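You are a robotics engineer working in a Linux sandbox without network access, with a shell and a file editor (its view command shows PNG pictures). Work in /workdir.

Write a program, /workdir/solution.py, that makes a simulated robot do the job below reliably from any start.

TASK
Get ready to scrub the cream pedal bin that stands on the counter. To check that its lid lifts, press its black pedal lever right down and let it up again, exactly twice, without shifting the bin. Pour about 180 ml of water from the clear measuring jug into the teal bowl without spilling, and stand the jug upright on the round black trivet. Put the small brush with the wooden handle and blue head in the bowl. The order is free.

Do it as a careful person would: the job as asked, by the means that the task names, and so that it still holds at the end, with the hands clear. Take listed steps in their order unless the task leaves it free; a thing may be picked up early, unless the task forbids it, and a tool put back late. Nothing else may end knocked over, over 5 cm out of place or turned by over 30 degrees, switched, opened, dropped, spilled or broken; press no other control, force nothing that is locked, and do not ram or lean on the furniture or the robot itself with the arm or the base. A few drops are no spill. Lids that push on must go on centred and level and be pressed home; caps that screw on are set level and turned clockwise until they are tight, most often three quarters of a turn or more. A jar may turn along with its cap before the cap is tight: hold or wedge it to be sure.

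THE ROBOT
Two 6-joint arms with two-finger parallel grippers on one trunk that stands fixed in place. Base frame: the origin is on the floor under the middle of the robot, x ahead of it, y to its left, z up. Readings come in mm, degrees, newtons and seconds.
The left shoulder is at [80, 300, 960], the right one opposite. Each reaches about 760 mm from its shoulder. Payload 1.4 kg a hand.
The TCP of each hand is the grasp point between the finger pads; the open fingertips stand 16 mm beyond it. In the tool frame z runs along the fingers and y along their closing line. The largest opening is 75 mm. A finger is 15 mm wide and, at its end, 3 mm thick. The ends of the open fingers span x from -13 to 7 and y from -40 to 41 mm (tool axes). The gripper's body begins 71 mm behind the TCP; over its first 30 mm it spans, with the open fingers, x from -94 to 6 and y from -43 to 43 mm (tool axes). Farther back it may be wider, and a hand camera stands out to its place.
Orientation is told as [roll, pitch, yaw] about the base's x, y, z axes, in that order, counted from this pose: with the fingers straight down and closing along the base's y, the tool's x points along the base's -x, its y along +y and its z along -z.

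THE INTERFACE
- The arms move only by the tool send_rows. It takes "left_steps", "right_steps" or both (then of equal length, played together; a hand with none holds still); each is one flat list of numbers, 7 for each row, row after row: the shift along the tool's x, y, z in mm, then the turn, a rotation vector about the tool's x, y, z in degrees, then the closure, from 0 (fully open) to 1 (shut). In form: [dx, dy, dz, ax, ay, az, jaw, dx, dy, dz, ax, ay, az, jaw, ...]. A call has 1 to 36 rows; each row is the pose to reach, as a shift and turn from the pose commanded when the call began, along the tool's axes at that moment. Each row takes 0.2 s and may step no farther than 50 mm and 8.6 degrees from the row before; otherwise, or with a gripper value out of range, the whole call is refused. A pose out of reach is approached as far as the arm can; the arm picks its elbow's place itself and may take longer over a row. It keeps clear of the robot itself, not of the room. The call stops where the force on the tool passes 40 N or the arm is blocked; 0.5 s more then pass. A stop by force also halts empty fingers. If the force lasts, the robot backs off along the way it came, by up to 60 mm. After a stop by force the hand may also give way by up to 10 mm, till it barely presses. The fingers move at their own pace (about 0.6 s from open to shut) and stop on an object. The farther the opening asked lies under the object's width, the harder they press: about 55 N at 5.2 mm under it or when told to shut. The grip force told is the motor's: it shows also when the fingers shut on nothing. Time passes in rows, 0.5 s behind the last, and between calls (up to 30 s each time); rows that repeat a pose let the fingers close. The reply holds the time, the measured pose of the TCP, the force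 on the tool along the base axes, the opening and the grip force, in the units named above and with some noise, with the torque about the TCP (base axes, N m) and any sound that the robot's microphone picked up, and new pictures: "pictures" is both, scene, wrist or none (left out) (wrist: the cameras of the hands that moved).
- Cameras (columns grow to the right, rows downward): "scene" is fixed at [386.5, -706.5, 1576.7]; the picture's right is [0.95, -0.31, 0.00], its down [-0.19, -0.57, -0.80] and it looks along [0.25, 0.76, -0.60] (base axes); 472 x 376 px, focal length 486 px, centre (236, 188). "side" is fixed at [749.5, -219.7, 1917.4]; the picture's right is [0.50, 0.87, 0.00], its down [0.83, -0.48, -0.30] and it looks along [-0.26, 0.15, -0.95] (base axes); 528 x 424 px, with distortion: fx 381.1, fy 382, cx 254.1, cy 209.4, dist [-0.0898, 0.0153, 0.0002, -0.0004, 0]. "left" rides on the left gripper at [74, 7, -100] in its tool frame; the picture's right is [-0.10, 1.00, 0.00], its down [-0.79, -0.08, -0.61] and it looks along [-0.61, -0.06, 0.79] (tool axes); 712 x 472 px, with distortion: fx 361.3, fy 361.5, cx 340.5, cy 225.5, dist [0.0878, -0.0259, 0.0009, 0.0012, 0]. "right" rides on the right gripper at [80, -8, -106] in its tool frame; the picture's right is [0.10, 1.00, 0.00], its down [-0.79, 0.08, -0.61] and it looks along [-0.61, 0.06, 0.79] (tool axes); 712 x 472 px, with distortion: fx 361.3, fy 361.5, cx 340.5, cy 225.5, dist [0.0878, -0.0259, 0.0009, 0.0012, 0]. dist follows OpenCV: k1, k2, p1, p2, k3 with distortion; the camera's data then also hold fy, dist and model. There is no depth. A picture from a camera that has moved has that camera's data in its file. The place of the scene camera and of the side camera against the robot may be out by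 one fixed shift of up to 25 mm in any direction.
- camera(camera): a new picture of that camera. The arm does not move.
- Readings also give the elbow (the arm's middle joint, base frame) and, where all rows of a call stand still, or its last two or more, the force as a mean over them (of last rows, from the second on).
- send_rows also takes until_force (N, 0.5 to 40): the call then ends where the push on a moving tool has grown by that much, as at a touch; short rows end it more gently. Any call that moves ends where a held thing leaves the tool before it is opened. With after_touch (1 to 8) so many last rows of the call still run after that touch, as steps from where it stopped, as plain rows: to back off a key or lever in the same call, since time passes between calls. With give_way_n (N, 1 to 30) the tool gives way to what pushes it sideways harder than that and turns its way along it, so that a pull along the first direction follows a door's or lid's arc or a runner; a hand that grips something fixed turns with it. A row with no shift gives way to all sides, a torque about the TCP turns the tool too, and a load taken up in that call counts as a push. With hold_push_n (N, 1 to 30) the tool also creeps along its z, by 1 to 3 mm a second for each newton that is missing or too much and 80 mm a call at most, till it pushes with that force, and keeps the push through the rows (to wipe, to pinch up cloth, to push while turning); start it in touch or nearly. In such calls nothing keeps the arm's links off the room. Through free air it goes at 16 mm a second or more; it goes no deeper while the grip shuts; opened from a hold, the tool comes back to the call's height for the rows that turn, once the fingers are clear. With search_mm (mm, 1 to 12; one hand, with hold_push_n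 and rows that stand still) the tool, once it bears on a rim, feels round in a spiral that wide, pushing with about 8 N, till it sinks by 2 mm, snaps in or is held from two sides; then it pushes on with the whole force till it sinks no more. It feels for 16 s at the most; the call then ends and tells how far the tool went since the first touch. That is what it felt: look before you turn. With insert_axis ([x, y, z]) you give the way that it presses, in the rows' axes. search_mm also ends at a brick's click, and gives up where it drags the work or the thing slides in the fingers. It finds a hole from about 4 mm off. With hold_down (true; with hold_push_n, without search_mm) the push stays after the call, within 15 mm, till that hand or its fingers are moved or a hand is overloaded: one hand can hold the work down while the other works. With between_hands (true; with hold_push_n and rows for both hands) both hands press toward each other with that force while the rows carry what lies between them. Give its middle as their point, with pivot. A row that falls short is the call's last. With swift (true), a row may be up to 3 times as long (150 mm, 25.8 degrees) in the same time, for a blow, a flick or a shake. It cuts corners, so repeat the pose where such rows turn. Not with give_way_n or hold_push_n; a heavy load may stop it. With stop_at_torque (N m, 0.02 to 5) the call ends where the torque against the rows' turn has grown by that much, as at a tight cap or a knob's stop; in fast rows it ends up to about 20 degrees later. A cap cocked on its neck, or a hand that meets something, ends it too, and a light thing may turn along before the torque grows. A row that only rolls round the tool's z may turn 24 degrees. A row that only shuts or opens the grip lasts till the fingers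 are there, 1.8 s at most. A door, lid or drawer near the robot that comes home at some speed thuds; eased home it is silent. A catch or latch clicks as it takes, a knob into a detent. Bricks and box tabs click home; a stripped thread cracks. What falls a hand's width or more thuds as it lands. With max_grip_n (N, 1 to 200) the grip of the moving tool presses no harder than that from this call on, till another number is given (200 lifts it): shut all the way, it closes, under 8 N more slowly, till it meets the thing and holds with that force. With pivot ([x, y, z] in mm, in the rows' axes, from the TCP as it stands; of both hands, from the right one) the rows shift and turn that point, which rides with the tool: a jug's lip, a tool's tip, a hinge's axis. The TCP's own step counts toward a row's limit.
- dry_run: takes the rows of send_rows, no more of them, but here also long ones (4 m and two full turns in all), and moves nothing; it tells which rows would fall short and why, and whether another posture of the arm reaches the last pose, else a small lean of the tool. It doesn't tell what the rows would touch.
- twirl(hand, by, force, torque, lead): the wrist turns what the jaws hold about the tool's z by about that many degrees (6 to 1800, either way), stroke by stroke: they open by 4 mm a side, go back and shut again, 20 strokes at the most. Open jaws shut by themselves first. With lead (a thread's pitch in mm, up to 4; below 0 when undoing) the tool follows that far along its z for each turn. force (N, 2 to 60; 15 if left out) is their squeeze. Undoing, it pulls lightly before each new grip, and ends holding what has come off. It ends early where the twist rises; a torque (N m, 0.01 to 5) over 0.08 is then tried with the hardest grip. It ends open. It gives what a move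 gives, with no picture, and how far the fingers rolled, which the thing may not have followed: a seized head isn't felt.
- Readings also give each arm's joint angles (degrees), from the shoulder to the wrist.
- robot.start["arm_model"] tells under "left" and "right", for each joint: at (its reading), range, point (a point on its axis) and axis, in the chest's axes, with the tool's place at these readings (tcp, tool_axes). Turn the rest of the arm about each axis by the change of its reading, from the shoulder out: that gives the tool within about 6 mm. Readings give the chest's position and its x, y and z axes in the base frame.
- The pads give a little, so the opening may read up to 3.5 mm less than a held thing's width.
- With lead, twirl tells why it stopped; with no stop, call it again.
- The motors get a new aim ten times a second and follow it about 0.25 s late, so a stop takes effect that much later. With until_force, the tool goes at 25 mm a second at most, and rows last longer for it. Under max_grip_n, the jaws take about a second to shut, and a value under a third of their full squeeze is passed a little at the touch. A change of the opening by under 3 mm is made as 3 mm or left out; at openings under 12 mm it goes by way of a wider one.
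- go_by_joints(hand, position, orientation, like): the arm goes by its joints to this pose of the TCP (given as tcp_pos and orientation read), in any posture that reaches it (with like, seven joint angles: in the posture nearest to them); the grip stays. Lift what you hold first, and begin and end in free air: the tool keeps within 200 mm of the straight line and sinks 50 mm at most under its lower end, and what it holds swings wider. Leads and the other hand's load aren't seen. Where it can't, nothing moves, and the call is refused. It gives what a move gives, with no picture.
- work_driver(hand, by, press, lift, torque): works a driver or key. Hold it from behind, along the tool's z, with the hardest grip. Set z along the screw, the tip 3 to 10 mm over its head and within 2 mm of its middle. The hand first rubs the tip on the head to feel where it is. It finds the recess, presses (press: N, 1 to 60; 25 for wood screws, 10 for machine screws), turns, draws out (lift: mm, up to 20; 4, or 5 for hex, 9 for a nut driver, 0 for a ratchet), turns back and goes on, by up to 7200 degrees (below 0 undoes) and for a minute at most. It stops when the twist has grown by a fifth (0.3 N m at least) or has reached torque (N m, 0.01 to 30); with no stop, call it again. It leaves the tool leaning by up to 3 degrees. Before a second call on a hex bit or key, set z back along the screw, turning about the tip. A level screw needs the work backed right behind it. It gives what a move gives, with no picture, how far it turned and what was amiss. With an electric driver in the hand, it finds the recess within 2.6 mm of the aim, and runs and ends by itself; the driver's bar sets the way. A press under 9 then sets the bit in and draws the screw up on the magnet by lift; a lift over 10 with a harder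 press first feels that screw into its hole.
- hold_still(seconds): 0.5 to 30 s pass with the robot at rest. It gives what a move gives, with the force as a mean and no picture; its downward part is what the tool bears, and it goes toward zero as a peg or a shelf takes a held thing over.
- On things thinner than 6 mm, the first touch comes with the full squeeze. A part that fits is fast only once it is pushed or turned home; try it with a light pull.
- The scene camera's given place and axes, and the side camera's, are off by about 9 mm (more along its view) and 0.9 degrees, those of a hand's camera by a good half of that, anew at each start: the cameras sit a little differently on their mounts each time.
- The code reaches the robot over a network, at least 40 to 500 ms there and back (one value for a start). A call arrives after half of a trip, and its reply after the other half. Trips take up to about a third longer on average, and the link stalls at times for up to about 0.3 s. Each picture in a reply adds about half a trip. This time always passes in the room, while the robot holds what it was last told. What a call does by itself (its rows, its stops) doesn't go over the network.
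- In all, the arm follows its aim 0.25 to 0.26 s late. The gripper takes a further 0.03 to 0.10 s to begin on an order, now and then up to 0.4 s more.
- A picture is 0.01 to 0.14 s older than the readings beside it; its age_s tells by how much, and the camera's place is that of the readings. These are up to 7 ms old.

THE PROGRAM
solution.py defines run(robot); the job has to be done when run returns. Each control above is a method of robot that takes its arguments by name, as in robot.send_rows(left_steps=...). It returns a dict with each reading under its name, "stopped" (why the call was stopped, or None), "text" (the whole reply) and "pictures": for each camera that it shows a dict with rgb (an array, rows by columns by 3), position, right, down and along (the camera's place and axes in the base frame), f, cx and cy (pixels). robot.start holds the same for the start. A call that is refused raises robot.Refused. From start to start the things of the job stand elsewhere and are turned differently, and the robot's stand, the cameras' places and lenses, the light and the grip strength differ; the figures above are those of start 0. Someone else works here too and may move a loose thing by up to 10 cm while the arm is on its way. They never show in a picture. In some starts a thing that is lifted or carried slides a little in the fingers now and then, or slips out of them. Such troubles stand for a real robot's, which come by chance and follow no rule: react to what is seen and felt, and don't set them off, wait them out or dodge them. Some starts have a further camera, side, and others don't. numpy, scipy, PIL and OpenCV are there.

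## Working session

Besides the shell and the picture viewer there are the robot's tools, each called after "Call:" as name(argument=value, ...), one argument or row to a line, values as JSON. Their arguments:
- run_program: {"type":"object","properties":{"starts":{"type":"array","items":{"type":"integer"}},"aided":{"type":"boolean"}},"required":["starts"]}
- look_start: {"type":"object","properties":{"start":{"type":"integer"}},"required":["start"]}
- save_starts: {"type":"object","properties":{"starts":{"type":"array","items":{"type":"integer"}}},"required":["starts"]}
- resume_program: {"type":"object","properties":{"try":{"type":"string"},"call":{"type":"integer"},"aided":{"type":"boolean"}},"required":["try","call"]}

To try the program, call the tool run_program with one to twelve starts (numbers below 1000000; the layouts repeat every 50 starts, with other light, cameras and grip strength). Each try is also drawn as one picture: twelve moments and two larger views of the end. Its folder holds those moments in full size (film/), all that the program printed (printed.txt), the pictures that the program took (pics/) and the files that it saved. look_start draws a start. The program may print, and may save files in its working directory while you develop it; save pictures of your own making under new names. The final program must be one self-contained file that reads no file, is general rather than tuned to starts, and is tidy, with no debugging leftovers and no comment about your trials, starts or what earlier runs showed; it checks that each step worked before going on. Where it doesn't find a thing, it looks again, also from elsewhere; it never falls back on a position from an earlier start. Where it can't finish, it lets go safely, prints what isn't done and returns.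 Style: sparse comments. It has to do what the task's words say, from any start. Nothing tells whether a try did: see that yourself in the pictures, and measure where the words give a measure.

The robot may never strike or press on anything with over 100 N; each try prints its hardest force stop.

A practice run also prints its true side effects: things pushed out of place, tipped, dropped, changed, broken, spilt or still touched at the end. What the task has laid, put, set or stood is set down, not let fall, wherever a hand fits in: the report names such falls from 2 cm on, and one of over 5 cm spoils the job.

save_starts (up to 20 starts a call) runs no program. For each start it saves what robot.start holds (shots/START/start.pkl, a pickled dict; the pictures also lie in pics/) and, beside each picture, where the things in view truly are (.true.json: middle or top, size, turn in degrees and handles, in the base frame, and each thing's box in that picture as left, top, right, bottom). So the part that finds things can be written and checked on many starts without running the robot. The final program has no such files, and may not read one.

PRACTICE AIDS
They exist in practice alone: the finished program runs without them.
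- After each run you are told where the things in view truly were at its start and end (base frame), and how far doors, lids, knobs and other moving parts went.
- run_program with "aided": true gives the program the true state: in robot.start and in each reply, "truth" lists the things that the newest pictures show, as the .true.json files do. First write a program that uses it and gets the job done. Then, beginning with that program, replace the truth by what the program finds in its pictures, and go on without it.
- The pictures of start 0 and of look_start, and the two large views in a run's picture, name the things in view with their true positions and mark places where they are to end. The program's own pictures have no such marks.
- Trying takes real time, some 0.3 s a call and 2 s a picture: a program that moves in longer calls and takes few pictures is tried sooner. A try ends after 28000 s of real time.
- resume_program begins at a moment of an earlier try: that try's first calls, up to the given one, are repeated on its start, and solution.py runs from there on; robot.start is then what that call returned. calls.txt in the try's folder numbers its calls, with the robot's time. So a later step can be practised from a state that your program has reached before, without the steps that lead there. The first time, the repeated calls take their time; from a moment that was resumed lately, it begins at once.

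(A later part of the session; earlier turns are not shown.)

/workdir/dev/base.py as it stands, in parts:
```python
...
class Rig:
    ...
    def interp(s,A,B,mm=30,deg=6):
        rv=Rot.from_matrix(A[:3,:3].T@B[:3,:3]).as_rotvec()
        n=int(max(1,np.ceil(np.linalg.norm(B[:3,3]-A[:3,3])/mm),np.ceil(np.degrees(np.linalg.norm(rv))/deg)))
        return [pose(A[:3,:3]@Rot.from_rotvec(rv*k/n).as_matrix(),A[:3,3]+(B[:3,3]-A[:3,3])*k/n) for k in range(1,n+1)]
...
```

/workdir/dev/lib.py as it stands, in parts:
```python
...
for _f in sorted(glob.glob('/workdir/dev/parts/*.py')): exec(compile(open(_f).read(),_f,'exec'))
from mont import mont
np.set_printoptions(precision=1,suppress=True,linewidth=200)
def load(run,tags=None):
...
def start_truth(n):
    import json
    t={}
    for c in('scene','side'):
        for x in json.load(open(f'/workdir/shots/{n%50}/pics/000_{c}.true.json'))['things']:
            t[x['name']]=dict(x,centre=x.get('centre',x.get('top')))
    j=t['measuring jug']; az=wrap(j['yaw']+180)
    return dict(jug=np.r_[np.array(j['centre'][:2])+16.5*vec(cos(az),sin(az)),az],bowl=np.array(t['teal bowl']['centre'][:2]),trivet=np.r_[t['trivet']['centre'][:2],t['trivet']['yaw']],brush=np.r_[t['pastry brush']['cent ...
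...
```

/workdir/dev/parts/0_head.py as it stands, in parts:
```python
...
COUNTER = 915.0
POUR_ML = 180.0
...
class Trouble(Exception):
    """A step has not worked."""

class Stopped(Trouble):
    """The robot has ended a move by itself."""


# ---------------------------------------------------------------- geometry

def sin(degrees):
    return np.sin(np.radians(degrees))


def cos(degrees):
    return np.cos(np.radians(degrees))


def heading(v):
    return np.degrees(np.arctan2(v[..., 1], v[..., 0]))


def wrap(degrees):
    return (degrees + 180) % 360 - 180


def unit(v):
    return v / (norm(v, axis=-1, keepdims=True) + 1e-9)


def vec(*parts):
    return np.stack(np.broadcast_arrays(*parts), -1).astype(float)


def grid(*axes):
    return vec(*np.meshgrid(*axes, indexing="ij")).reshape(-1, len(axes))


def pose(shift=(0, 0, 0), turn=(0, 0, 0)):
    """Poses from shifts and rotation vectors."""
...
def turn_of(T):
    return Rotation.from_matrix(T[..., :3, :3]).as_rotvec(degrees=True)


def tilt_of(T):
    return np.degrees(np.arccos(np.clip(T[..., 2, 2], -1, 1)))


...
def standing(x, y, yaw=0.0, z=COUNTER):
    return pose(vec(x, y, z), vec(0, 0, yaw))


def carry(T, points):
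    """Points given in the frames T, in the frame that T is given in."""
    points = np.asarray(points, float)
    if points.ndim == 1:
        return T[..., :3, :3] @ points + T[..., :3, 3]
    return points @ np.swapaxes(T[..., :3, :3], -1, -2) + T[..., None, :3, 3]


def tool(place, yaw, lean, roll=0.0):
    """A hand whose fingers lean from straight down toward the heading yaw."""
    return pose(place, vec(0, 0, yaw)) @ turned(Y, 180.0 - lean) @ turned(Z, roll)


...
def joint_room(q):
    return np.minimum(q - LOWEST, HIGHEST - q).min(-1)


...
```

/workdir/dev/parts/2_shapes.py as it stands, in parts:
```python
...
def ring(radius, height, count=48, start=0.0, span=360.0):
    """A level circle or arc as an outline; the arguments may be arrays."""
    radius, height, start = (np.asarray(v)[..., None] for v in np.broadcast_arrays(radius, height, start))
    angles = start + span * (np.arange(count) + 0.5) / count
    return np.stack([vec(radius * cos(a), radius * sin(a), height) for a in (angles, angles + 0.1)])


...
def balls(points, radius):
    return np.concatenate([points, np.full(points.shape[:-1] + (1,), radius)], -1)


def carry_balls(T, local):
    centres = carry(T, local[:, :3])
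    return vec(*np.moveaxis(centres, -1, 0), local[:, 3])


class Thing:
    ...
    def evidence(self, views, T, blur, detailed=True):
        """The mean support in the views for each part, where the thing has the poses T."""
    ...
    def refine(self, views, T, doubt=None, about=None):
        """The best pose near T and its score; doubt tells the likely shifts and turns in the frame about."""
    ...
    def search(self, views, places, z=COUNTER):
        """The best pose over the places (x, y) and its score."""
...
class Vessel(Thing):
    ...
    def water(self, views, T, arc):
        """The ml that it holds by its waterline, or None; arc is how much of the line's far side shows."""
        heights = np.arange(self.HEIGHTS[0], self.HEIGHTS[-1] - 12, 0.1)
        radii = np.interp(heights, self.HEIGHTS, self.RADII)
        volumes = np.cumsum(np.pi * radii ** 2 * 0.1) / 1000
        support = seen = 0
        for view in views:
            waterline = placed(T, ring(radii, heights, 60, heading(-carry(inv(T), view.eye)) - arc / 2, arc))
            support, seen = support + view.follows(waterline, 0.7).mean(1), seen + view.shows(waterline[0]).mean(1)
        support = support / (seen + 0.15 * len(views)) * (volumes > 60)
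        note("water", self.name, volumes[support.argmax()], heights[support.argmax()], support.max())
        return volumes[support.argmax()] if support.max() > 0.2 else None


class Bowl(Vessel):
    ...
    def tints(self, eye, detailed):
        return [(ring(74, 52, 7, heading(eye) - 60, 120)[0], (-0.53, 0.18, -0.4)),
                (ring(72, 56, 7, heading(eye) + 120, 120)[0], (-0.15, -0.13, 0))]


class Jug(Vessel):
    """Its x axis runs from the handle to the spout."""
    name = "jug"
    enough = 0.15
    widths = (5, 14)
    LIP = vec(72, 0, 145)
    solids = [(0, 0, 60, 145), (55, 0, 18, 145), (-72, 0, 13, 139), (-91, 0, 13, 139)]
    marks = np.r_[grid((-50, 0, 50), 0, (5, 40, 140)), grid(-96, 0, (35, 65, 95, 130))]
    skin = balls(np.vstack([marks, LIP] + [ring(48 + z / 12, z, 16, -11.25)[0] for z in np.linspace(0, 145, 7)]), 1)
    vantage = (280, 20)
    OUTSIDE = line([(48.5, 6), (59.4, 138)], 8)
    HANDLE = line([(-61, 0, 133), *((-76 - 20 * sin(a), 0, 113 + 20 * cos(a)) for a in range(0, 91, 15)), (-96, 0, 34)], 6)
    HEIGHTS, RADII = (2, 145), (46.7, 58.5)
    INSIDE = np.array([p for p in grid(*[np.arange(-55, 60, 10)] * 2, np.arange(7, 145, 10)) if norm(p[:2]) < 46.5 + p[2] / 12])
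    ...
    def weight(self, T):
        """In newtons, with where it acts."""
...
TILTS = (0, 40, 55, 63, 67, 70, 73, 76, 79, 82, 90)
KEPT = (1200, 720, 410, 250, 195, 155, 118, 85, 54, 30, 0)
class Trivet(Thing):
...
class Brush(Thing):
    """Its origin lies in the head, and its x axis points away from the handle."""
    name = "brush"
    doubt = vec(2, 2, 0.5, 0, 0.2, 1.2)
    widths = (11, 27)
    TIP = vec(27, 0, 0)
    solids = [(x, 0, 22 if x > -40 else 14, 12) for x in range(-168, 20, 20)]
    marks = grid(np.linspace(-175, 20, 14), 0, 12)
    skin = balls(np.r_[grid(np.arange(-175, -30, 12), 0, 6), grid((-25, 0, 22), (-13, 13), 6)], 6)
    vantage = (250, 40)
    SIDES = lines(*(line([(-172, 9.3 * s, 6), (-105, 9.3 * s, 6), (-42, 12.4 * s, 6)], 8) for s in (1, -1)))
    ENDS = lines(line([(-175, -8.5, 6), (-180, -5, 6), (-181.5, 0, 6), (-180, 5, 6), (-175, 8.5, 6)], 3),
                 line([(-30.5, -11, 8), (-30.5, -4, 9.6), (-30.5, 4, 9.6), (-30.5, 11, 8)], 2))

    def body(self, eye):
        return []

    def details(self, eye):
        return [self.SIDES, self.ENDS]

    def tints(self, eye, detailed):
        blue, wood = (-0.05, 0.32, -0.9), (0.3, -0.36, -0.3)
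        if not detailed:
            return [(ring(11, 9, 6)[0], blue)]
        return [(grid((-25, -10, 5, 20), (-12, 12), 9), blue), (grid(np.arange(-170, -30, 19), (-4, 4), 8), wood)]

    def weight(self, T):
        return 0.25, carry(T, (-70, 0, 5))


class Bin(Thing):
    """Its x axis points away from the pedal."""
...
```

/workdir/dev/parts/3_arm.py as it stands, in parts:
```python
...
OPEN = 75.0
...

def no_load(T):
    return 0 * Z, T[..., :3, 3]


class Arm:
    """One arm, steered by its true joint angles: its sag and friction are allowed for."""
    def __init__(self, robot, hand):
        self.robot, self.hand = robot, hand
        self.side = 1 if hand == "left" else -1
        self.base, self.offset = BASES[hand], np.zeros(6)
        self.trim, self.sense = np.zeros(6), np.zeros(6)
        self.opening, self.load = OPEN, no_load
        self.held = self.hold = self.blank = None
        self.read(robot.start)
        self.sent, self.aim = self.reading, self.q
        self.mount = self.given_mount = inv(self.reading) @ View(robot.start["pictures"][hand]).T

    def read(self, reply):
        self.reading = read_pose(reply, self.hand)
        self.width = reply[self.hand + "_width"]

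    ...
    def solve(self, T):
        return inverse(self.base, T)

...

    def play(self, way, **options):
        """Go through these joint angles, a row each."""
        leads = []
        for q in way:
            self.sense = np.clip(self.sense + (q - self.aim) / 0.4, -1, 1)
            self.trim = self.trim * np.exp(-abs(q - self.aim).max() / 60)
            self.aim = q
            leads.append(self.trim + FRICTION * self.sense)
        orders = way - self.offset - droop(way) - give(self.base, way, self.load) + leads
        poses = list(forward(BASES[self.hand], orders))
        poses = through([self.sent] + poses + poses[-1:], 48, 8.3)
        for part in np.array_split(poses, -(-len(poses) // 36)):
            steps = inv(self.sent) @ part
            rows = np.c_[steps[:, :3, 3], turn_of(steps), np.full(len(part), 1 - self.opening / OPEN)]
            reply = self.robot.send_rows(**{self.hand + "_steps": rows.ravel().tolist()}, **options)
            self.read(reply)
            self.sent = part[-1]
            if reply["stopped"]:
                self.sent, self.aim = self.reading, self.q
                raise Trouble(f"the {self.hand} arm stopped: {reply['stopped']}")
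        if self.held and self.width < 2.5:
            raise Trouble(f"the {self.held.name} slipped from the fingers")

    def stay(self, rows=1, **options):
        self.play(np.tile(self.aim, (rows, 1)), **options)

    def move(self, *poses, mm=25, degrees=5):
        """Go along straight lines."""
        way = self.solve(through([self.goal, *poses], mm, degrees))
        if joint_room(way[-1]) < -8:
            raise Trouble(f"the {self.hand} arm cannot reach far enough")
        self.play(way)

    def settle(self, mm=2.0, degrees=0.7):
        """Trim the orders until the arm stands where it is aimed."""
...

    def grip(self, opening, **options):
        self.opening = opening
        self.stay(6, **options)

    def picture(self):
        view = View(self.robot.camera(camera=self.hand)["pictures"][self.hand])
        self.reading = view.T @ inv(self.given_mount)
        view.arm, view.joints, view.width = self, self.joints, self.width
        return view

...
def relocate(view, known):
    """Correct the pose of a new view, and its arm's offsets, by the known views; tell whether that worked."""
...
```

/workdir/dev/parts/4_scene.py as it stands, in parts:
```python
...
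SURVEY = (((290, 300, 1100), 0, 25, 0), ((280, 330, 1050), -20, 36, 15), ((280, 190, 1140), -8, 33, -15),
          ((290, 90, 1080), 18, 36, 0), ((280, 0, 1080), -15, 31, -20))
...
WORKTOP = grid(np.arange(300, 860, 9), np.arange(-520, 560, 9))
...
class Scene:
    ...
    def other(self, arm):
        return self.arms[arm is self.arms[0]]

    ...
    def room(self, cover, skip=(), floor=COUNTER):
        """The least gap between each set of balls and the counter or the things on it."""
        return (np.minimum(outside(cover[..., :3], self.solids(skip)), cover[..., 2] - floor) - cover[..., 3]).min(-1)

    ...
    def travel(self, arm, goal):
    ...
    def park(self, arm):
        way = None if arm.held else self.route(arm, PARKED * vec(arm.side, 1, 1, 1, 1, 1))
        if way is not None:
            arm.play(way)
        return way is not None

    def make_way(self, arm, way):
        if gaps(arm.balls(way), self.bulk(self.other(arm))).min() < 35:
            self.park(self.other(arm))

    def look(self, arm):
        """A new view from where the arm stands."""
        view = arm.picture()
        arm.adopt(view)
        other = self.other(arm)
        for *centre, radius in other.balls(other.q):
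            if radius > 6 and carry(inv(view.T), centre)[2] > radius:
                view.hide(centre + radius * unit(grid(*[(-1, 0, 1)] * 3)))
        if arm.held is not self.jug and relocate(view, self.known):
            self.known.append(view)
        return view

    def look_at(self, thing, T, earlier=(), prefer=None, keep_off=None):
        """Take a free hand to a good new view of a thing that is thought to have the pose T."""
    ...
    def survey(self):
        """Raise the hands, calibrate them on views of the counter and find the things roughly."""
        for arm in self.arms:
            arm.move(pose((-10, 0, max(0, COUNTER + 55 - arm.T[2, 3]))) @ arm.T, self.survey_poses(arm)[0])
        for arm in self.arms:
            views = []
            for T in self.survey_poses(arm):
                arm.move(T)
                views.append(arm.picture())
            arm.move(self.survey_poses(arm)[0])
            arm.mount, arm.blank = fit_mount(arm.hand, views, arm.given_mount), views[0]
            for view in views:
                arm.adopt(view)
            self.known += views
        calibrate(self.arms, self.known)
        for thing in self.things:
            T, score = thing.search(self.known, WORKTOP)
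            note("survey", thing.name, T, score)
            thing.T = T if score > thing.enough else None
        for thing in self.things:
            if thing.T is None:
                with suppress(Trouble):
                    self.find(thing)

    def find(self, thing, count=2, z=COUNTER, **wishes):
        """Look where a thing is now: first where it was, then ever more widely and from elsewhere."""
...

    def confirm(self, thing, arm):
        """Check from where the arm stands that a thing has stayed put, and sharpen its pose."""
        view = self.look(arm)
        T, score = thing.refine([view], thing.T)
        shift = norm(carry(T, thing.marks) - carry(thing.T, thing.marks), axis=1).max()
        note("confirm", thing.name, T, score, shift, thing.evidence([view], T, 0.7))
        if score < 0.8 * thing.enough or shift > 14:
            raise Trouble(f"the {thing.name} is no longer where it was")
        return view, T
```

```bash
cd /workdir/dev; python - <<'E'
import re
p='parts/0_head.py'; s=open(p).read()
s=s.replace('''class Stopped(Trouble):
    """The robot has ended a move by itself."""


''','')
open(p,'w').write(s.rstrip()+'\n')

p='parts/3_arm.py'; s=open(p).read()
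s=s.replace('''

def no_load(T):
    return 0 * Z, T[..., :3, 3]
''','''FINGERTIP = vec(5.5, 0, 16.3)
''')
s=s.replace('''        self.opening, self.load = OPEN, no_load
        self.held = self.hold = self.blank = None
''','''        self.opening, self.push, self.rest = OPEN, 0.0, COUNTER
        self.held = self.hold = self.blank = None
        self.way_out = []
''')
s=s.replace('''    def play(self, way, **options):''','''    def load(self, T):
        """The force on the hand and where it acts; near the height rest, the ground takes a held thing over."""
        if not self.held:
            return self.push * Z, carry(T, FINGERTIP)
        T = T @ self.hold
        newtons, at = self.held.weight(T)
        return -newtons * np.clip((T[..., 2:3, 3] - self.rest) / 8, 0, 1) * Z, at

    def play(self, way, **options):''')
s=s.replace('''    def grip(self, opening, **options):
        self.opening = opening
        self.stay(6, **options)
''','''    def grip(self, opening):
        self.opening = opening
        self.stay(5)

    def back_out(self):
        way, self.way_out = self.way_out, []
        if way:
            self.move(*way, mm=9)
''')
s=s.replace('def play(self, way, **options)','def play(self, way)').replace(', **options)',')')
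open(p,'w').write(s)

p='parts/4_scene.py'; s=open(p).read()
s=s.replace('''        for arm in self.arms:
            arm.move(pose((-10, 0, max(0, COUNTER + 55 - arm.T[2, 3]))) @ arm.T, self.survey_poses(arm)[0])
        for arm in self.arms:
            views = []
            for T in self.survey_poses(arm):
                arm.move(T)
                views.append(arm.picture())
            arm.move(self.survey_poses(arm)[0])
''','''        rounds = {arm: [tool(place * vec(1, arm.side, 1), yaw * arm.side, lean, roll * arm.side)
                        for place, yaw, lean, roll in SURVEY] for arm in self.arms}
        for arm, poses in rounds.items():
            arm.move(pose((-10, 0, max(0, COUNTER + 55 - arm.T[2, 3]))) @ arm.T, poses[0])
        self.known = []
        for arm, poses in rounds.items():
            views = []
            for T in poses:
                arm.move(T)
                views.append(arm.picture())
            arm.move(poses[0])
''')
i=s.index('    def confirm(')
s=s[:i]+'''    def confirm(self, thing, view):
        """Check in a new view that a thing has stayed put; gives its pose by that view."""
        T, score = thing.refine([view], thing.T)
        shift = norm(carry(T, thing.marks) - carry(thing.T, thing.marks), axis=1).max()
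        note("confirm", thing.name, T, score, shift, thing.evidence([view], T, 0.7))
        if score > 0.8 * thing.enough and shift < 14:
            return T
        T, score = thing.search([view], WORKTOP[norm(WORKTOP - thing.place[:2], axis=1) < 130], thing.place[2])
        if score > thing.enough:
            thing.T = T
        raise Trouble(f"the {thing.name} is no longer where it was")
'''
open(p,'w').write(s)

p='parts/2_shapes.py'; s=open(p).read()
s=s.replace('''                (ring(72, 56, 7, heading(eye) + 120, 120)[0], (-0.15, -0.13, 0))]
''','''                (ring(72, 56, 7, heading(eye) + 120, 120)[0], (-0.15, -0.13, 0))]

    def gaps(self, cover):
        """How far balls lie from the overhanging wall."""
        x, y, z = np.moveaxis(cover[..., :3] - self.place, -1, 0)
        return np.hypot(x, y) - np.interp(z, (0, 12, 28, 44, 67), (35, 48, 63, 72, 79)) - cover[..., 3]
''')
open(p,'w').write(s)
E
cat > parts/5_job.py <<'E'


# ----------------------------------------------------------------- the job

PEDAL_TRAVEL = 26.0
READY = 42.0  # a tilt of the jug at which nothing flows yet


class Job(Scene):
    def __init__(self, robot):
        super().__init__(robot)
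        self.presses, self.poured = 0, 0.0

    def ease(self, arm, poses, skip=(), opening=None, floor=COUNTER):
        """How comfortably the hand passes through each row of poses; below zero it cannot."""
        q = arm.solve(poses)
        return np.minimum(2 * joint_room(q), self.room(arm.balls(q, opening), skip, floor)).min(-1)

    def holder(self, thing):
        return next((arm for arm in self.arms if arm.held is thing), None)

    def approach(self, arm, thing, stations):
        """Go through poses given in a thing's frame, checking at each that it is still there."""
        self.make_way(arm, arm.solve(thing.T @ stations))
        self.travel(arm, arm.solve(thing.T @ stations[0]))
        for station in stations:
            arm.move(thing.T @ station, mm=12)
            arm.settle()
            arm.way_out.insert(0, arm.goal)
            view = self.look(arm)
            self.confirm(thing, view)
            thing.views = thing.views[-2:] + [view]
            thing.T = thing.refine(thing.views, thing.T)[0]
            note("approach", thing.name, thing.T)

    def take(self, arm, thing, stations, opening):
        """Grip a thing at the last of the stations."""
        arm.opening = OPEN
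        self.approach(arm, thing, stations[:-1])
        arm.grip(opening)
        arm.move(thing.T @ stations[-1], mm=6)
        arm.settle()
        self.confirm(thing, self.look(arm, False))
        arm.grip(0)
        note("gripped", arm.width, inv(thing.T) @ arm.T)
        if not thing.widths[0] < arm.width < thing.widths[1]:
            arm.grip(opening)
            raise Trouble(f"the fingers missed the {thing.name}")
        arm.held, arm.hold, arm.rest = thing, inv(arm.goal) @ thing.T, thing.place[2]
        arm.way_out, arm.release = [], (opening, inv(stations[-1]) @ stations[-2::-1])

    def check_hold(self, arm):
        """See how the held thing lies in the fingers; tell whether it has slid."""
        thing, view = arm.held, self.look(arm, False)
        T, score = thing.refine([view], arm.T @ arm.hold, thing.slack, arm.T)
        change = inv(arm.T) @ T @ inv(arm.hold)
        note("hold", thing.name, T, score, change[:3, 3], turn_of(change), thing.evidence([view], T, 0.7), arm.width)
        slid = score > 0.8 * thing.enough and (norm(change[:3, 3]) > 2 or norm(turn_of(change)) > 1)
        if slid:
            arm.hold = change @ arm.hold
        return slid

    def bring(self, arm, T):
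        """Carry the held thing to the pose T."""
        self.travel(arm, arm.solve(T @ inv(arm.hold)))
        if self.check_hold(arm):
            arm.move(T @ inv(arm.hold), mm=8)
        arm.settle()

    def put(self, arm, T):
        """Lower the held thing to the pose T and let go of it."""
        hand, (opening, way_out) = T @ inv(arm.hold), arm.release
        arm.rest = T[2, 3]
        arm.move(pose(11 * Z) @ hand, mm=5, degrees=2)
        arm.settle()
        arm.move(pose(-2 * Z) @ hand, mm=1.2)
        note("put", arm.held.name, T, arm.T @ arm.hold); self.look(arm, False)
        arm.held.T, arm.held, arm.way_out = T, None, list(hand @ way_out)
        arm.grip(arm.width + 8)
        arm.grip(opening)
        arm.back_out()

    def try_pedal(self):
        self.find(self.bin)
        touch = tool(Bin.PEDAL, 0, 55) @ pose(-FINGERTIP)
        stations = pose([(-55, 0, 55), (-3, 0, 18)]) @ touch
        arm = max(self.arms, key=lambda arm: joint_room(arm.solve(self.bin.T @ touch)))
        arm.opening = 0
        self.approach(arm, self.bin, stations)
        while self.presses < 2:
            self.press(arm, self.bin.T @ touch)
        arm.back_out()

    def press(self, arm, touch):
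        """Bear on the pedal harder and harder until it is right down, then ease it up."""
        depths = []

        def depth():
            return (carry(touch, FINGERTIP) - carry(arm.T, FINGERTIP))[2]

        def bear(newtons):
            arm.push = newtons
            arm.move(pose(-depth() * Z) @ touch)
            arm.stay()
            depths.append(depth() - 0.4 * newtons)
            note("bear", newtons, depths[-1], carry(arm.T, FINGERTIP) - carry(touch, FINGERTIP), pedal(arm))

        arm.move(pose(6 * Z) @ touch, mm=6)
        arm.settle()
        arm.move(touch, mm=3)
        try:
            for newtons in (2, 4, 6, 8, 10, 12, *range(13, 30)):
                bear(newtons)
                if depths[-1] - depths[0] > 0.7 * PEDAL_TRAVEL and np.ptp(depths[-4:]) < 1.5:
                    break
            while arm.push > 0:
                bear(arm.push - (1 if arm.push < 15 and depths[-1] - depths[1] > 3 else min(2, arm.push)))
        finally:
            arm.push = 0.0
            down = len(depths) > 2 and max(depths) - depths[1] > 0.7 * PEDAL_TRAVEL
            self.presses += down
        arm.move(pose(12 * Z) @ touch, mm=6)
        if not down:
            raise Trouble("the pedal did not go down")

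    def pouring(self, yaw, tilts):
        """The poses of the jug as it tips over the bowl toward the heading yaw."""
        back = np.interp(tilts, (0, 45, 60, 90), (95, 25, 14, 10))
        height = np.interp(tilts, (0, 30, 45, 60, 70, 80, 95), (185, 155, 129, 106, 94, 87, 85))
        over_bowl = standing(*self.bowl.place[:2], np.asarray(yaw)[..., None])
        return over_bowl @ pose(vec(-back, 0, height), vec(0, tilts, 0)) @ pose(-Jug.LIP)

    def pouring_yaw(self, arm, hold):
        """The best heading to pour toward, and its ease."""
        yaws = np.arange(-180, 180, 5)
        poses = self.pouring(yaws, np.arange(0, 91, 15))
        ease = np.minimum(self.ease(arm, poses @ inv(hold), [self.jug, self.bowl], 10, 0),
                          self.room(carry_balls(poses, Jug.skin), [self.jug, self.bowl, self.trivet, self.brush], 0).min(-1))
        return yaws[ease.argmax()], ease.max()

    def take_jug(self):
        jug = self.jug
        self.find(jug)
        if jug.ml is None:
            jug.ml = jug.water(jug.views, jug.T, 360)
        if jug.ml is None:
            raise Trouble("the water in the jug is not to be seen")
        options = []
        for arm in self.arms:
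            for side in (1, -1):
                stations = tool(vec(-96, -side * vec(119, 64, 9), (121, 86, 81)), 90 * side, 68)
                ease = min(self.ease(arm, jug.T @ stations, [jug], 40) + 10, self.pouring_yaw(arm, inv(stations[-1]))[1])
                options.append((ease, arm, stations))
        note("take_jug", [o[0] for o in options])
        ease, arm, stations = max(options, key=lambda option: option[0])
        if ease < 0:
            raise Trouble("the jug's handle is out of reach")
        self.take(arm, jug, stations, 40)
        arm.move(pose(10 * Z) @ arm.goal, mm=1.2)
        arm.move(pose(30 * Z - 15 * unit((jug.place - arm.base) * vec(1, 1, 0))) @ arm.goal, mm=5)
        self.check_hold(arm)
        return arm

    def pour(self):
        """Pour in ever smaller portions, while the free hand reads the level in the bowl."""
        jug, bowl = self.jug, self.bowl
        self.find(bowl)
        arm = self.holder(jug) or self.take_jug()
        yaw, ease = self.pouring_yaw(arm, arm.hold)
        note("pour", yaw, ease)
        if ease < 0:
            raise Trouble("the bowl is out of reach")

        def tip(to, step):
            now = tilt_of(arm.goal @ arm.hold)
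            arm.move(*self.pouring(yaw, np.linspace(now, to, int(abs(to - now) / step) + 2)) @ inv(arm.hold), mm=12)

        def tilt_keeping(ml):
            return np.interp(ml, KEPT[::-1], TILTS[::-1])

        sweep = arm.balls(arm.solve(self.pouring(yaw, np.arange(0, 91, 15)) @ inv(arm.hold))).reshape(-1, 4)
        self.confirm(bowl, self.look_at(bowl, bowl.T, keep_off=sweep))
        self.bring(arm, self.pouring(yaw, [0])[0])
        ready = min(READY, tilt_keeping(jug.ml) - 12)
        arm.way_out = list(self.pouring(yaw, np.linspace(ready, 0, 12)) @ inv(arm.hold))
        tip(ready, 3)
        arm.settle()
        bowl.T = self.confirm(bowl, self.look_at(bowl, bowl.T, keep_off=sweep))
        extra = 0.0
        for _ in range(8):
            missing = POUR_ML - self.poured
            if missing < 7:
                return arm.back_out()
            portion = missing if missing < 32 else 0.65 * missing
            tilt = min(tilt_keeping(jug.ml - portion) + extra, 95)
            self.check_hold(arm)
            tip(tilt_keeping(jug.ml) + extra - 4, 2)
            tip(tilt, 0.4)
            arm.stay(20)
            note("tilt", tilt, arm.T @ arm.hold, arm.goal @ arm.hold); self.look(arm, False)
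            tip(ready, 2)
            arm.stay(10)
            view = self.look(self.other(arm))
            level = bowl.water([view], self.confirm(bowl, view), 200)
            if level is not None and abs(level - self.poured - portion) < 70:
                portion = level - self.poured
            self.poured, jug.ml = self.poured + portion, jug.ml - portion
            extra = tilt - tilt_keeping(jug.ml)
            note("poured", self.poured, jug.ml, extra)
        raise Trouble(f"only {self.poured:.0f} ml came out")

    def stand_jug(self):
        jug, trivet = self.jug, self.trivet
        arm = self.holder(jug) or self.take_jug()
        self.find(trivet)
        x, y, yaw = grid((-10, 0, 10), (-10, 0, 10), np.arange(-180, 180, 10)).T
        goals = standing(x, y, yaw, Trivet.TOP)
        poses = pose([trivet.place * vec(1, 1, 0) + lift * Z for lift in (0, 25)]) @ goals[:, None]
        hands = np.concatenate([poses @ inv(arm.hold), poses[:, :1] @ inv(arm.hold) @ arm.release[1]], 1)
        merit = np.minimum(self.ease(arm, hands, [trivet, self.brush], floor=0), 30) - 0.3 * np.hypot(x, y)
        merit -= 0.03 * abs(wrap(yaw - heading((arm.T @ arm.hold)[:, 0])))
        if self.brush.T is not None:
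            fist = balls(carry(self.brush.T, grid((-200, -135), 0, (50, 100, 150))), 50)
            merit += 0.5 * np.minimum(gaps(carry_balls(poses[:, 0], Jug.skin), fist).min(1), 40)
        goal = goals[merit.argmax()]
        note("stand", goal, merit.max())
        self.bring(arm, poses[merit.argmax(), 1])
        trivet.T = self.confirm(trivet, self.look_at(trivet, trivet.T))
        self.check_hold(arm)
        self.put(arm, pose(trivet.place * vec(1, 1, 0)) @ goal)
        self.find(jug, z=Trivet.TOP)
        note("left in jug", jug.water(jug.views, jug.T, 360), jug.ml)
        if norm((jug.place - trivet.place)[:2]) > 35:
            raise Trouble("the jug is not on the trivet's middle")

    def in_bowl(self, yaw):
        """The poses of the brush with its tip low on the bowl's far side and its handle on the rim."""
        return standing(*self.bowl.place[:2], yaw) @ pose((47, 0, 24), (0, 19.3, 0)) @ pose(-Brush.TIP)

    def laying_yaw(self, arm, hold):
        """The best heading for the brush in the bowl, and its ease."""
        yaws = np.arange(-180, 180, 10)
        hands = pose(grid(0, 0, (0, 60))) @ self.in_bowl(yaws)[:, None] @ inv(hold)
        ease = self.ease(arm, hands, [self.brush, self.bowl], 40, 0)
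        return yaws[ease.argmax()], ease.max()

    def take_brush(self):
        brush = self.brush
        self.find(brush)
        options = []
        for arm in self.arms:
            for along, yaw, lean in grid((-150, -135, -115, -90), (0, 180), np.arange(10, 56, 5)):
                grasp = tool((along, 0, 0), yaw, lean) @ pose(-FINGERTIP)
                stations = pose(grid(0, 0, (35, 15, 0))) @ grasp @ pose(grid(0, 0, (-45, -15, 0)))
                ease = min(self.ease(arm, brush.T @ stations, [brush], 45, 0), self.laying_yaw(arm, inv(grasp))[1])
                options.append((min(ease, 22) - 0.15 * lean - 0.1 * abs(along + 130), ease, arm, stations, (along, yaw, lean)))
        _, ease, arm, stations, dbg = max(options, key=lambda option: option[0])
        note("take_brush", arm.hand, ease, dbg)
        if ease < -4:
            raise Trouble("the brush is out of reach")
        self.take(arm, brush, stations, 45)

        # The head may lie under the bowl's rim, so it swings out as it rises.
        x, y, swing = grid((-30, -15, 0, 15, 30), (-30, -15, 0, 15, 30), (-14, -7, 0, 7, 14)).T[..., None]
        share, pivot = vec(0.3, 0.7, 1, 1), arm.goal[:3, 3]
        hands = pose(pivot + vec(x * share, y * share, (10, 25, 50, 85)), vec(0, 0, swing * share)) @ pose(-pivot) @ arm.goal
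        from_bowl = self.bowl.gaps(carry_balls(hands @ arm.hold, Brush.skin)).min((1, 2))
        merit = np.minimum(np.minimum(self.ease(arm, hands, [self.bowl], floor=0), from_bowl), 14)
        arm.move(*hands[(merit - 0.03 * norm(np.c_[x, y, swing], axis=1)).argmax()], mm=6, degrees=2)
        note("lift", merit.max())
        self.check_hold(arm)
        return arm

    def lay_brush(self):
        brush, bowl = self.brush, self.bowl
        self.find(bowl)
        arm = self.holder(brush) or self.take_brush()
        yaw, ease = self.laying_yaw(arm, arm.hold)
        note("lay", yaw, ease)
        if ease < -4:
            raise Trouble("the bowl is out of reach")
        self.bring(arm, pose(60 * Z) @ self.in_bowl(yaw))
        bowl.T = self.confirm(bowl, self.look(arm))
        self.put(arm, self.in_bowl(yaw))
        self.confirm(brush, self.look(arm))

    def recover(self):
        """After a trouble: forget what has slipped away, and get the hands into free air."""
        for arm in self.arms:
            with suppress(Trouble):
                arm.stay(3)
            if arm.held and arm.width < arm.held.widths[0]:
                thing, (opening, way_out) = arm.held, arm.release
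                T = arm.T @ arm.hold
                thing.T = standing(*T[:2, 3], heading(T[:, 0]))
                arm.held, arm.opening, arm.aim, arm.way_out = None, opening, arm.q, list(arm.T @ way_out)
            with suppress(Trouble):
                arm.back_out()

    def finish(self):
        for arm in self.arms:
            if arm.held:
                self.bring(arm, pose(30 * Z) @ arm.held.T)
                self.put(arm, arm.held.T)
        for arm in self.arms:
            self.park(arm)

    def attempt(self, step, name):
        for _ in range(4):
            try:
                note("STEP", name)
                step()
                return True
            except (Trouble, self.robot.Refused) as trouble:
                reason = trouble
                note("TROUBLE", trouble)
                self.recover()
        print(f"Not done: {name} ({reason})")
        return False


def run(robot):
    job = Job(robot)
    if job.attempt(job.survey, "any of the job"):
        job.attempt(job.try_pedal, "pressing the pedal twice")
        job.attempt(job.pour, "pouring 180 ml into the bowl")
        job.attempt(job.stand_jug, "standing the jug on the trivet")
        job.attempt(job.lay_brush, "putting the brush in the bowl")
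    job.attempt(job.finish, "clearing the hands")
E
python - <<'E'
p='/workdir/dev/parts/4_scene.py'; s=open(p).read()
s=s.replace('''    def look(self, arm):
        """A new view from where the arm stands."""''','''    def look(self, arm, anchored=True):
        """A new view from where the arm stands, anchored to the earlier ones if wanted."""''')
s=s.replace("if arm.held is not self.jug and relocate(view, self.known):","if anchored and relocate(view, self.known):")
open(p,'w').write(s)
p='/workdir/dev/parts/2_shapes.py'; s=open(p).read()
s=s.replace("    widths = (5, 14)\n","    widths, slack = (5, 14), vec(1.5, 0.5, 1.5, 1, 1.5, 1.5)\n")
s=s.replace("    widths = (11, 27)\n","    widths, slack = (11, 27), vec(1.5, 0.5, 1.5, 0.7, 1.5, 0.7)\n")
s=s.replace("(volumes > 60)","(volumes > 30)")
open(p,'w').write(s)
p='/workdir/dev/parts/3_arm.py'; s=open(p).read()
s=s.replace("self.held = self.hold = self.blank = None","self.held = self.hold = self.release = self.blank = None")
open(p,'w').write(s)
E
cat > fmt.py <<'E'


def fmt(a):
    if isinstance(a, np.ndarray) and a.shape == (4, 4):
        return '<%.1f %.1f %.1f y%.1f t%.1f>' % (*a[:3, 3], heading(a[:, 0]), tilt_of(a))
    if isinstance(a, (np.ndarray, list, tuple)) and np.ndim(a):
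        return '[' + ' '.join(fmt(x) for x in a) + ']'
    if isinstance(a, (float, np.floating, np.ndarray)):
        return ('%.2f' if abs(a) < 1 else '%.1f') % a
    return str(a)
E
cat > spy.py <<'E'


# ---- dev only
import pickle, time, traceback
VIEWS = []; LOG = []; TAG = ['']
NAMES = {'jug': 'measuring jug', 'bowl': 'teal bowl', 'brush': 'pastry brush', 'trivet': 'trivet', 'bin': 'pedal bin'}
def true_of(name):
    for x in (LOG[-1][2].get('truth') or []) if LOG else []:
        if x['name'] == NAMES[name] and 'centre' in x:
            c, yaw = np.array(x['centre']), x['yaw']
            if name == 'jug' and x['tilt'] < 10: yaw = wrap(yaw + 180); c = c + vec(16.5 * cos(yaw), 16.5 * sin(yaw), -72)
            if name == 'brush': c = c + 74 * vec(cos(yaw) * cos(x['tilt']), sin(yaw) * cos(x['tilt']), -sin(x['tilt'])) - 5.5 * Z
            return 'TRUE<%.0f %.0f %.0f y%.0f t%.0f>' % (*c, yaw, x['tilt'])
    return ''
def note(*a):
    if a[0] == 'STEP': TAG[0] = a[1].split()[0]
    t = true_of(a[1]) if len(a) > 1 and isinstance(a[1], str) and a[1] in NAMES and a[0] not in ('look_at', 'water') else ''
    with open('notes.txt', 'a') as f: print('%d/%d' % (len(LOG), len(VIEWS) - 1), *map(fmt, a), t, file=f)
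def pedal(arm):
    return [x.get('now') for x in LOG[-1][2].get('truth') or [] if x['name'] == 'pedal']
_picture = Arm.picture
def _pic(self):
    v = _picture(self); v.tag = TAG[0]; v.n = len(LOG); v.truth = LOG[-1][2].get('truth'); v.hold = self.hold; v.mount = self.mount; VIEWS.append(v); return v
Arm.picture = _pic
_play = Arm.play
def _pl(self, way):
    try: _play(self, way)
    finally: LOG[-1][1].update(hand=self.hand, aim=self.aim, q=self.q, trim=self.trim, sense=self.sense, base=self.base, held=self.held and self.held.name, hold=self.hold, load=self.load(self.goal))
Arm.play = _pl
class Spy:
    def __init__(s, robot): s.r = robot; s.start = robot.start; s.Refused = robot.Refused
    def __getattr__(s, n):
        def f(**kw):
            r = getattr(s.r, n)(**kw); LOG.append((n, {k: v for k, v in kw.items() if 'steps' not in k}, {k: v for k, v in r.items() if k != 'pictures'}))
            if r.get('sound'): note('SOUND', r['sound'])
            if r.get('stopped'): note('STOPPED', r['stopped'])
            return r
        return f
_run = run
def run(robot):
    t = time.process_time()
    try: _run(Spy(robot))
    finally:
        pickle.dump(([dict({k: x for k, x in v.__dict__.items() if k not in ('arm', 'blurred', 'edges', 'features', 'free', 'tints')}, hand=v.arm.hand, free=v.free > 0) for v in VIEWS], LOG), open('views.pkl', 'wb'))
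        note('cpu', round(time.process_time() - t), 'time', LOG[-1][2].get('t'))
E
sed -i "s#^from mont import mont#from mont import mont\nexec(open('/workdir/dev/fmt.py').read())\nQUIET=[False]\ndef note(*a):\n    if not QUIET[0]: print(*map(fmt,a))#" lib.py
cat > build.sh <<'E'
cd /workdir/dev; cat parts/*.py $1 fmt.py spy.py > ../solution.py; python -c "import sys; sys.path.insert(0,'..'); sys.dont_write_bytecode=True; import solution"
E
sh build.sh
cat > t21.py <<'E'
from lib import *
class Fake:
    def __init__(s,n): s.start=pickle.load(open(f'/workdir/shots/{n}/start.pkl','rb'))
def setup(n):
    j=Job(Fake(n)); t=start_truth(n)
    j.jug.T=standing(*t['jug']); j.bowl.T=standing(*t['bowl']); j.trivet.T=standing(*t['trivet']); j.bin.T=standing(*t['bin']); j.brush.T=standing(*t['brush'])@pose(74*X); j.jug.ml=250
    j.find=lambda *a,**k:None
    return j
class Done(Exception): pass
if __name__=='__main__':
  for n in (0,1,2,5,8,17,24,26,29):
    try: j=setup(n)
    except Exception as e: print(n,e); continue
    def take(arm,thing,st,op):
        print('   ',arm.hand, j.pouring_yaw(arm,inv(st[-1])) if thing is j.jug else j.laying_yaw(arm,inv(st[-1])), arm.solve(thing.T@st[-1])); raise Done
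    j.take=take; print(n); t=time.time()
    for f in (j.take_jug,j.take_brush):
        try: f()
        except Done: pass
        except Trouble as e: print(e)
    print('   ',time.time()-t)
E
python t21.py
```

```text
0
take_jug [-119.1 -26.0 -127.7 20.7]
    right (np.int64(90), np.float64(50.716552734375)) [ 1.3 45.6 48.4 18.1 -6.8  2.8]
take_brush right -3.3 [-150.0 0.00 55.0]
    right (np.int64(30), np.float64(-3.301162136418462)) [ 34.6  11.5 104.5  14.4 -27.7  21.6]
    0.6381762027740479
1
take_jug [-119.0 -26.0 -127.8 20.7]
    right (np.int64(105), np.float64(47.918728366492246)) [ 6.1 44.8 49.8 17.5 -5.6  2.3]
take_brush left 5.0 [-150.0 0.00 55.0]
    left (np.int64(-30), np.float64(4.99189189668089)) [-49.9  32.5  73.2  31.8  38.8 -34.3]
    0.6161952018737793
2
take_jug [-119.4 -26.0 -130.4 20.7]
    right (np.int64(125), np.float64(56.00000000000003)) [ 7.5 21.9 86.2  4.1 -6.9  2.8]
take_brush left 41.1 [-135.0 0.00 50.0]
    left (np.int64(-30), np.float64(41.0502739902127)) [-57.6  24.5  81.1  41.9  40.3 -45.4]
    0.7183728218078613
5
take_jug [-30.9 -118.6 20.7 -127.8]
    right (np.int64(-40), np.float64(34.1534309387207)) [10.3 45.4 48.9 17.8 -3.   1.2]
take_brush left 5.0 [-150.0 0.00 55.0]
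    left (np.int64(-30), np.float64(4.99189189668089)) [-49.9  32.5  73.2  31.8  38.8 -34.3]
    0.7399353981018066
8
take_jug [-30.9 -124.8 32.4 -128.8]
    right (np.int64(-25), np.float64(46.34562683105469)) [ 27.4  29.8  73.9  11.1 -26.1  11.4]
take_brush left 41.1 [-135.0 0.00 50.0]
    left (np.int64(-30), np.float64(41.0502739902127)) [-57.6  24.5  81.1  41.9  40.3 -45.4]
    0.6131112575531006
17
take_jug [-119.3 -26.0 -128.0 25.4]
    right (np.int64(105), np.float64(47.918728366492246)) [ 3.  41.9 54.8 15.5 -7.4  3. ]
take_brush left 5.0 [-150.0 0.00 55.0]
    left (np.int64(-30), np.float64(4.99189189668089)) [-49.9  32.5  73.2  31.8  38.8 -34.3]
    0.560086727142334
24
take_jug [-117.6 -26.0 -129.2 20.7]
    right (np.int64(90), np.float64(50.716552734375)) [ 0.7 31.8 71.5  8.8 -0.6  0.2]
take_brush left 22.6 [-135.0 0.00 55.0]
    left (np.int64(-30), np.float64(22.626085441821758)) [-20.9  21.5  87.9  36.8 -46.4  47.3]
    0.6172621250152588
26
take_jug [-121.7 -26.0 -127.1 -36.0]
the jug's handle is out of reach
take_brush left 40.1 [-135.0 0.00 55.0]
    left (np.int64(-20), np.float64(40.09212354763095)) [-38.9  19.5  93.6  18.8  30.9 -24.8]
    0.6314558982849121
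29
take_jug [-118.4 -26.0 -127.4 20.7]
    right (np.int64(105), np.float64(47.918728366492246)) [ 4.  51.2 38.5 22.3 -3.7  1.5]
take_brush left 5.0 [-150.0 0.00 55.0]
    left (np.int64(-30), np.float64(4.99189189668089)) [-49.9  32.5  73.2  31.8  38.8 -34.3]
    0.6458649635314941
```

```bash
cd /workdir/dev; python - <<'E'
p='parts/5_job.py'; s=open(p).read()
a=s.index('    def in_bowl('); b=s.index('    def take_brush(')
s=s[:a]+'''    def laying(self, yaw):
        """The brush level over the bowl, then with its tip low on the far side and its handle on the rim."""
        over_bowl = standing(*self.bowl.place[:2], np.asarray(yaw)[..., None])
        return over_bowl @ pose([(50, 0, 96), (47, 0, 24)], [(0, 0, 0), (0, 19.3, 0)]) @ pose(-Brush.TIP)

    def laying_yaw(self, arm, hold):
        """The best heading for the brush in the bowl, and its ease."""
        yaws = np.arange(-180, 180, 10)
        ease = self.ease(arm, self.laying(yaws) @ inv(hold), [self.brush, self.bowl], 40, 0)
        return yaws[ease.argmax()], ease.max()

'''+s[b:]
s=s.replace("pose(60 * Z) @ self.in_bowl(yaw)","self.laying(yaw)[0]").replace("self.in_bowl(yaw)","self.laying(yaw)[1]")
open(p,'w').write(s)
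E
cat > t22.py <<'E'
from t21 import *
j=setup(26); print(start_truth(26)); arm=j.arms[1]; side=-1
st=tool(vec(-96, -side * vec(119, 64, 9), (121, 86, 81)), 90 * side, 68)
print(arm.solve(j.jug.T@st)); print(j.pouring_yaw(arm,inv(st[-1])))
for y in (70,90,110): print(arm.solve(j.pouring(y,np.arange(0,91,15))@st[-1]))
E
python t22.py; python t21.py | grep -A1 take_brush | grep -v '^--'
```

```text
{'jug': array([730. , -48.5,  90. ]), 'bowl': array([630., 130.]), 'trivet': array([ 544., -167.,  -90.]), 'brush': array([550.,  52.,   0.]), 'bin': array([720., 350.])}
[[ 20.6  23.1  74.7  15.5 -19.1   8. ]
 [ 18.4  36.3  62.8  14.  -17.    7.1]
 [ 16.6  51.1  38.5  23.3 -15.3   6.4]]
(np.int64(-165), np.float64(-36.0))
[[ 34.3  18.2  78.5  27.9 -48.8  27.5]
 [ 37.2  26.7  59.1  44.9 -56.3  19.5]
 [ 40.4  44.4  23.8  69.4 -64.   12.7]
 [ 43.4  58.6   0.   87.4 -71.4   7.5]
 [ 45.7  61.3   0.   94.  -78.1   3. ]
 [ 47.4  63.9   0.  103.3 -84.3   1.2]
 [ 49.   74.    0.  196.  -89.   90. ]]
[[ 21.5  26.2  70.3  17.  -19.9   8.4]
 [ 26.   29.8  58.4  26.4 -29.6  -3.4]
 [ 31.1  37.3  41.6  36.1 -39.8 -15.3]
 [ 36.6  51.3  16.5  46.5 -49.9 -28.1]
 [ 40.8  61.8   0.   49.2 -58.4 -43.8]
 [ 44.2  64.8   0.   38.5 -65.  -64. ]
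 [ 47.3  68.5   0.   21.5 -69.3 -90. ]]
[[ 14.3  49.3  32.8  30.    5.3  -2.2]
 [ 18.4  50.3  24.9  36.1  -4.1 -14.5]
 [ 23.7  54.9  11.6  43.1 -14.3 -26.9]
 [ 29.8  60.9   0.   46.  -24.8 -39.9]
 [ 35.1  62.3   0.   40.7 -33.7 -54.5]
 [ 39.6  64.5   0.   32.9 -40.7 -71.2]
 [ 44.   67.    0.   23.  -46.  -90. ]]
take_brush left 25.8 [-135.0 0.00 55.0]
    left (np.int64(-30), np.float64(25.831784917304553)) [-52.3  44.3  53.3  41.3  40.4 -36.6]
take_brush left 51.3 [-135.0 0.00 55.0]
    left (np.int64(-30), np.float64(51.26866755555359)) [-48.5  34.5  70.1  32.   37.9 -33. ]
take_brush left 36.7 [-135.0 0.00 40.0]
    left (np.int64(-30), np.float64(36.72851122459409)) [-54.4  28.6  70.2  55.1  31.5 -46.9]
take_brush left 42.8 [-135.0 0.00 55.0]
    left (np.int64(-30), np.float64(51.26866755555359)) [-48.5  34.5  70.1  32.   37.9 -33. ]
take_brush left 36.7 [-135.0 0.00 40.0]
    left (np.int64(-30), np.float64(36.72851122459409)) [-54.4  28.6  70.2  55.1  31.5 -46.9]
take_brush left 23.0 [-150.0 0.00 50.0]
    left (np.int64(-30), np.float64(33.46999766479348)) [-48.7  34.6  66.5  40.6  35.1 -36.2]
take_brush left 39.8 [-135.0 0.00 50.0]
    left (np.int64(-30), np.float64(45.15460927270502)) [-22.5  22.8  83.2  43.6 -41.8  48.6]
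take_brush left 32.6 [-135.0 0.00 45.0]
    left (np.int64(-20), np.float64(32.58009170885046)) [-36.5  23.8  81.1  36.3  24.9 -27.7]
take_brush left 51.3 [-135.0 0.00 55.0]
    left (np.int64(-30), np.float64(51.26866755555359)) [-48.5  34.5  70.1  32.   37.9 -33. ]
```

```bash
cd /workdir/dev; python - <<'E'
p='parts/5_job.py'; s=open(p).read()
a=s.index('    def pouring('); b=s.index('    def take_jug(')
s=s[:a]+'''    def pouring(self, spot, tilts):
        """The poses of the jug as it tips toward a spot, which is a pose taken from the bowl's place."""
        back = np.interp(tilts, (0, 45, 60, 90), (95, 25, 14, 10))
        height = np.interp(tilts, (0, 30, 45, 60, 70, 80, 95), (185, 155, 129, 106, 94, 87, 85))
        return pose(self.bowl.place) @ spot[..., None, :, :] @ pose(vec(-back, 0, height), vec(0, tilts, 0)) @ pose(-Jug.LIP)

    def pouring_spot(self, arm, hold):
        """The best spot to pour toward and its ease; it lies short of the middle of a far bowl."""
        yaw, short = grid(np.arange(-180, 180, 10), (0, 12, 22, 30)).T
        spots = pose(short[:, None] * unit((arm.base - self.bowl.place) * vec(1, 1, 0)), vec(0, 0, yaw))
        poses = self.pouring(spots, np.arange(0, 91, 15))
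        ease = np.minimum(self.ease(arm, poses @ inv(hold), [self.jug, self.bowl], 10, 0),
                          self.room(carry_balls(poses, Jug.skin), [self.jug, self.bowl, self.trivet, self.brush], 0).min(-1))
        best = (np.minimum(ease, 10 + 0.2 * ease) - 0.4 * short).argmax()
        return spots[best], ease[best]

'''+s[b:]
s=s.replace("pouring_yaw","pouring_spot").replace("self.pouring(yaw","self.pouring(spot").replace('''yaw, ease = self.pouring_spot(arm, arm.hold)
        note("pour", yaw''','''spot, ease = self.pouring_spot(arm, arm.hold)
        note("pour", spot''')
open(p,'w').write(s)
E
sed -i 's/print(.   .,arm.hand, j.pouring_yaw(arm,inv(st\[-1\])) if thing is j.jug else j.laying_yaw(arm,inv(st\[-1\])),/note(arm.hand, *(j.pouring_spot(arm,inv(st[-1])) if thing is j.jug else j.laying_yaw(arm,inv(st[-1]))),/' t21.py; python t21.py | grep -A1 take_jug | grep right; sh build.sh
```

```text
right <-0.0 -0.0 0.0 y90.0 t0.0> 50.7 [1.3 45.6 48.4 18.1 -6.8 2.8]
right <-0.0 -0.0 0.0 y110.0 t0.0> 43.4 [6.1 44.8 49.8 17.5 -5.6 2.3]
right <-0.0 -0.0 0.0 y120.0 t0.0> 50.8 [7.5 21.9 86.2 4.1 -6.9 2.8]
right <-0.0 -0.0 0.0 y-40.0 t0.0> 34.2 [10.3 45.4 48.9 17.8 -3.0 1.2]
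right <-0.0 -0.0 0.0 y-30.0 t0.0> 44.4 [27.4 29.8 73.9 11.1 -26.1 11.4]
right <-0.0 -0.0 0.0 y110.0 t0.0> 43.4 [3.0 41.9 54.8 15.5 -7.4 3.0]
right <-0.0 -0.0 0.0 y90.0 t0.0> 50.7 [0.67 31.8 71.5 8.8 -0.62 0.25]
right <-23.9 -18.1 0.0 y110.0 t0.0> 6.3 [16.6 51.1 38.5 23.3 -15.3 6.4]
right <-0.0 -0.0 0.0 y110.0 t0.0> 43.4 [4.0 51.2 38.5 22.3 -3.7 1.5]
```

Call:
run_program(
  starts=[2],
  aided=true,
)

```text
start 2: the program ran to its end; ended at 610 s after 357 calls; force stops 0; side effects: spilled 152 ml or g; scrap bowl was pushed out of place; something was spilt; picture: runs/010_start2/film.png
truly, at the start (base frame, mm): pedal middle [470.0, 250.0, 954.0], turned to -0.0 degrees (shut 0.0, open 6.0); measuring jug middle [630.0, -165.0, 987.0], turned -90.0 degrees; teal bowl middle [530.0, 30.0, 949.0], turned -90.0 degrees; trivet top [441.0, -260.0, 933.0], turned -177.0 degrees; pastry brush middle [450.0, -48.0, 921.0], turned 0.0 degrees; mushroom gills middle [463.0, -534.0, 940.0], turned -90.0 degrees; mushroom gills middle [462.0, -556.0, 940.0], turned -90.0 degrees; mushroom gills middle [471.0, -524.0, 940.0], turned -90.0 degrees; mushroom gills middle [466.0, -572.0, 940.0], turned -90.0 degrees; mushroom gills middle [490.0, -521.0, 940.0], turned -90.0 degrees; mushroom stem middle [490.0, -550.0, 951.0], turned -90.0 degrees; portobello mushroom middle [490.0, -550.0, 933.0], turned -90.0 degrees; mushroom gills middle [478.0, -578.0, 940.0], turned -90.0 degrees; mushroom gills middle [509.0, -524.0, 940.0], turned -90.0 degrees; trivet middle [441.0, -260.0, 924.0], turned -177.0 degrees; mushroom gills middle [502.0, -578.0, 940.0], turned -90.0 degrees
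truly, at the end (base frame, mm): pedal middle [493.0, 352.0, 954.0], turned to -0.0 degrees (shut 0.0, open 6.0); measuring jug middle [455.0, -278.0, 1005.0], turned -52.0 degrees; teal bowl middle [434.0, 250.0, 949.0], turned -93.0 degrees; trivet top [441.0, -260.0, 933.0], turned -177.0 degrees; pastry brush middle [446.0, -47.0, 921.0], turned 0.0 degrees; mushroom gills middle [463.0, -534.0, 940.0], turned -90.0 degrees; mushroom gills middle [471.0, -524.0, 940.0], turned -90.0 degrees; mushroom gills middle [462.0, -556.0, 940.0], turned -90.0 degrees; mushroom gills middle [490.0, -521.0, 940.0], turned -90.0 degrees; mushroom gills middle [466.0, -572.0, 940.0], turned -90.0 degrees; mushroom stem middle [490.0, -550.0, 951.0], turned -90.0 degrees; mushroom gills middle [509.0, -524.0, 940.0], turned -90.0 degrees; portobello mushroom middle [490.0, -550.0, 933.0], turned -90.0 degrees; trivet middle [441.0, -260.0, 924.0], turned -177.0 degrees; mushroom gills middle [478.0, -578.0, 940.0], turned -90.0 degrees; mushroom gills middle [517.0, -534.0, 940.0], turned -90.0 degrees
truly, parts that move: pedal turns from 0 (shut) to 6 (open) degrees: -0 at the start, -0 to -0 on the way, -0 at the end; pedal bin lid turns from 0 (shut) to 94 (open) degrees: -0 at the start, -0 to -0 on the way, -0 at the end; top kitchen unit drawer slides from 0 (shut) to 635 (open) mm: 0 at the start, 0 to 0 on the way, 0 at the end; second kitchen unit drawer slides from 0 (shut) to 635 (open) mm: 0 at the start, 0 to 0 on the way, 0 at the end; back right burner knob turns from 0 (shut) to 190 (open) degrees: 0 at the start, 0 to 0 on the way, 0 at the end
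Not done: pressing the pedal twice (the left arm stopped: stopped in row 2 (left hand): the arm was blocked (hand on something outside); the commanded pose is now the measured one)
Not done: putting the brush in the bowl (the bowl is out of reach)
```

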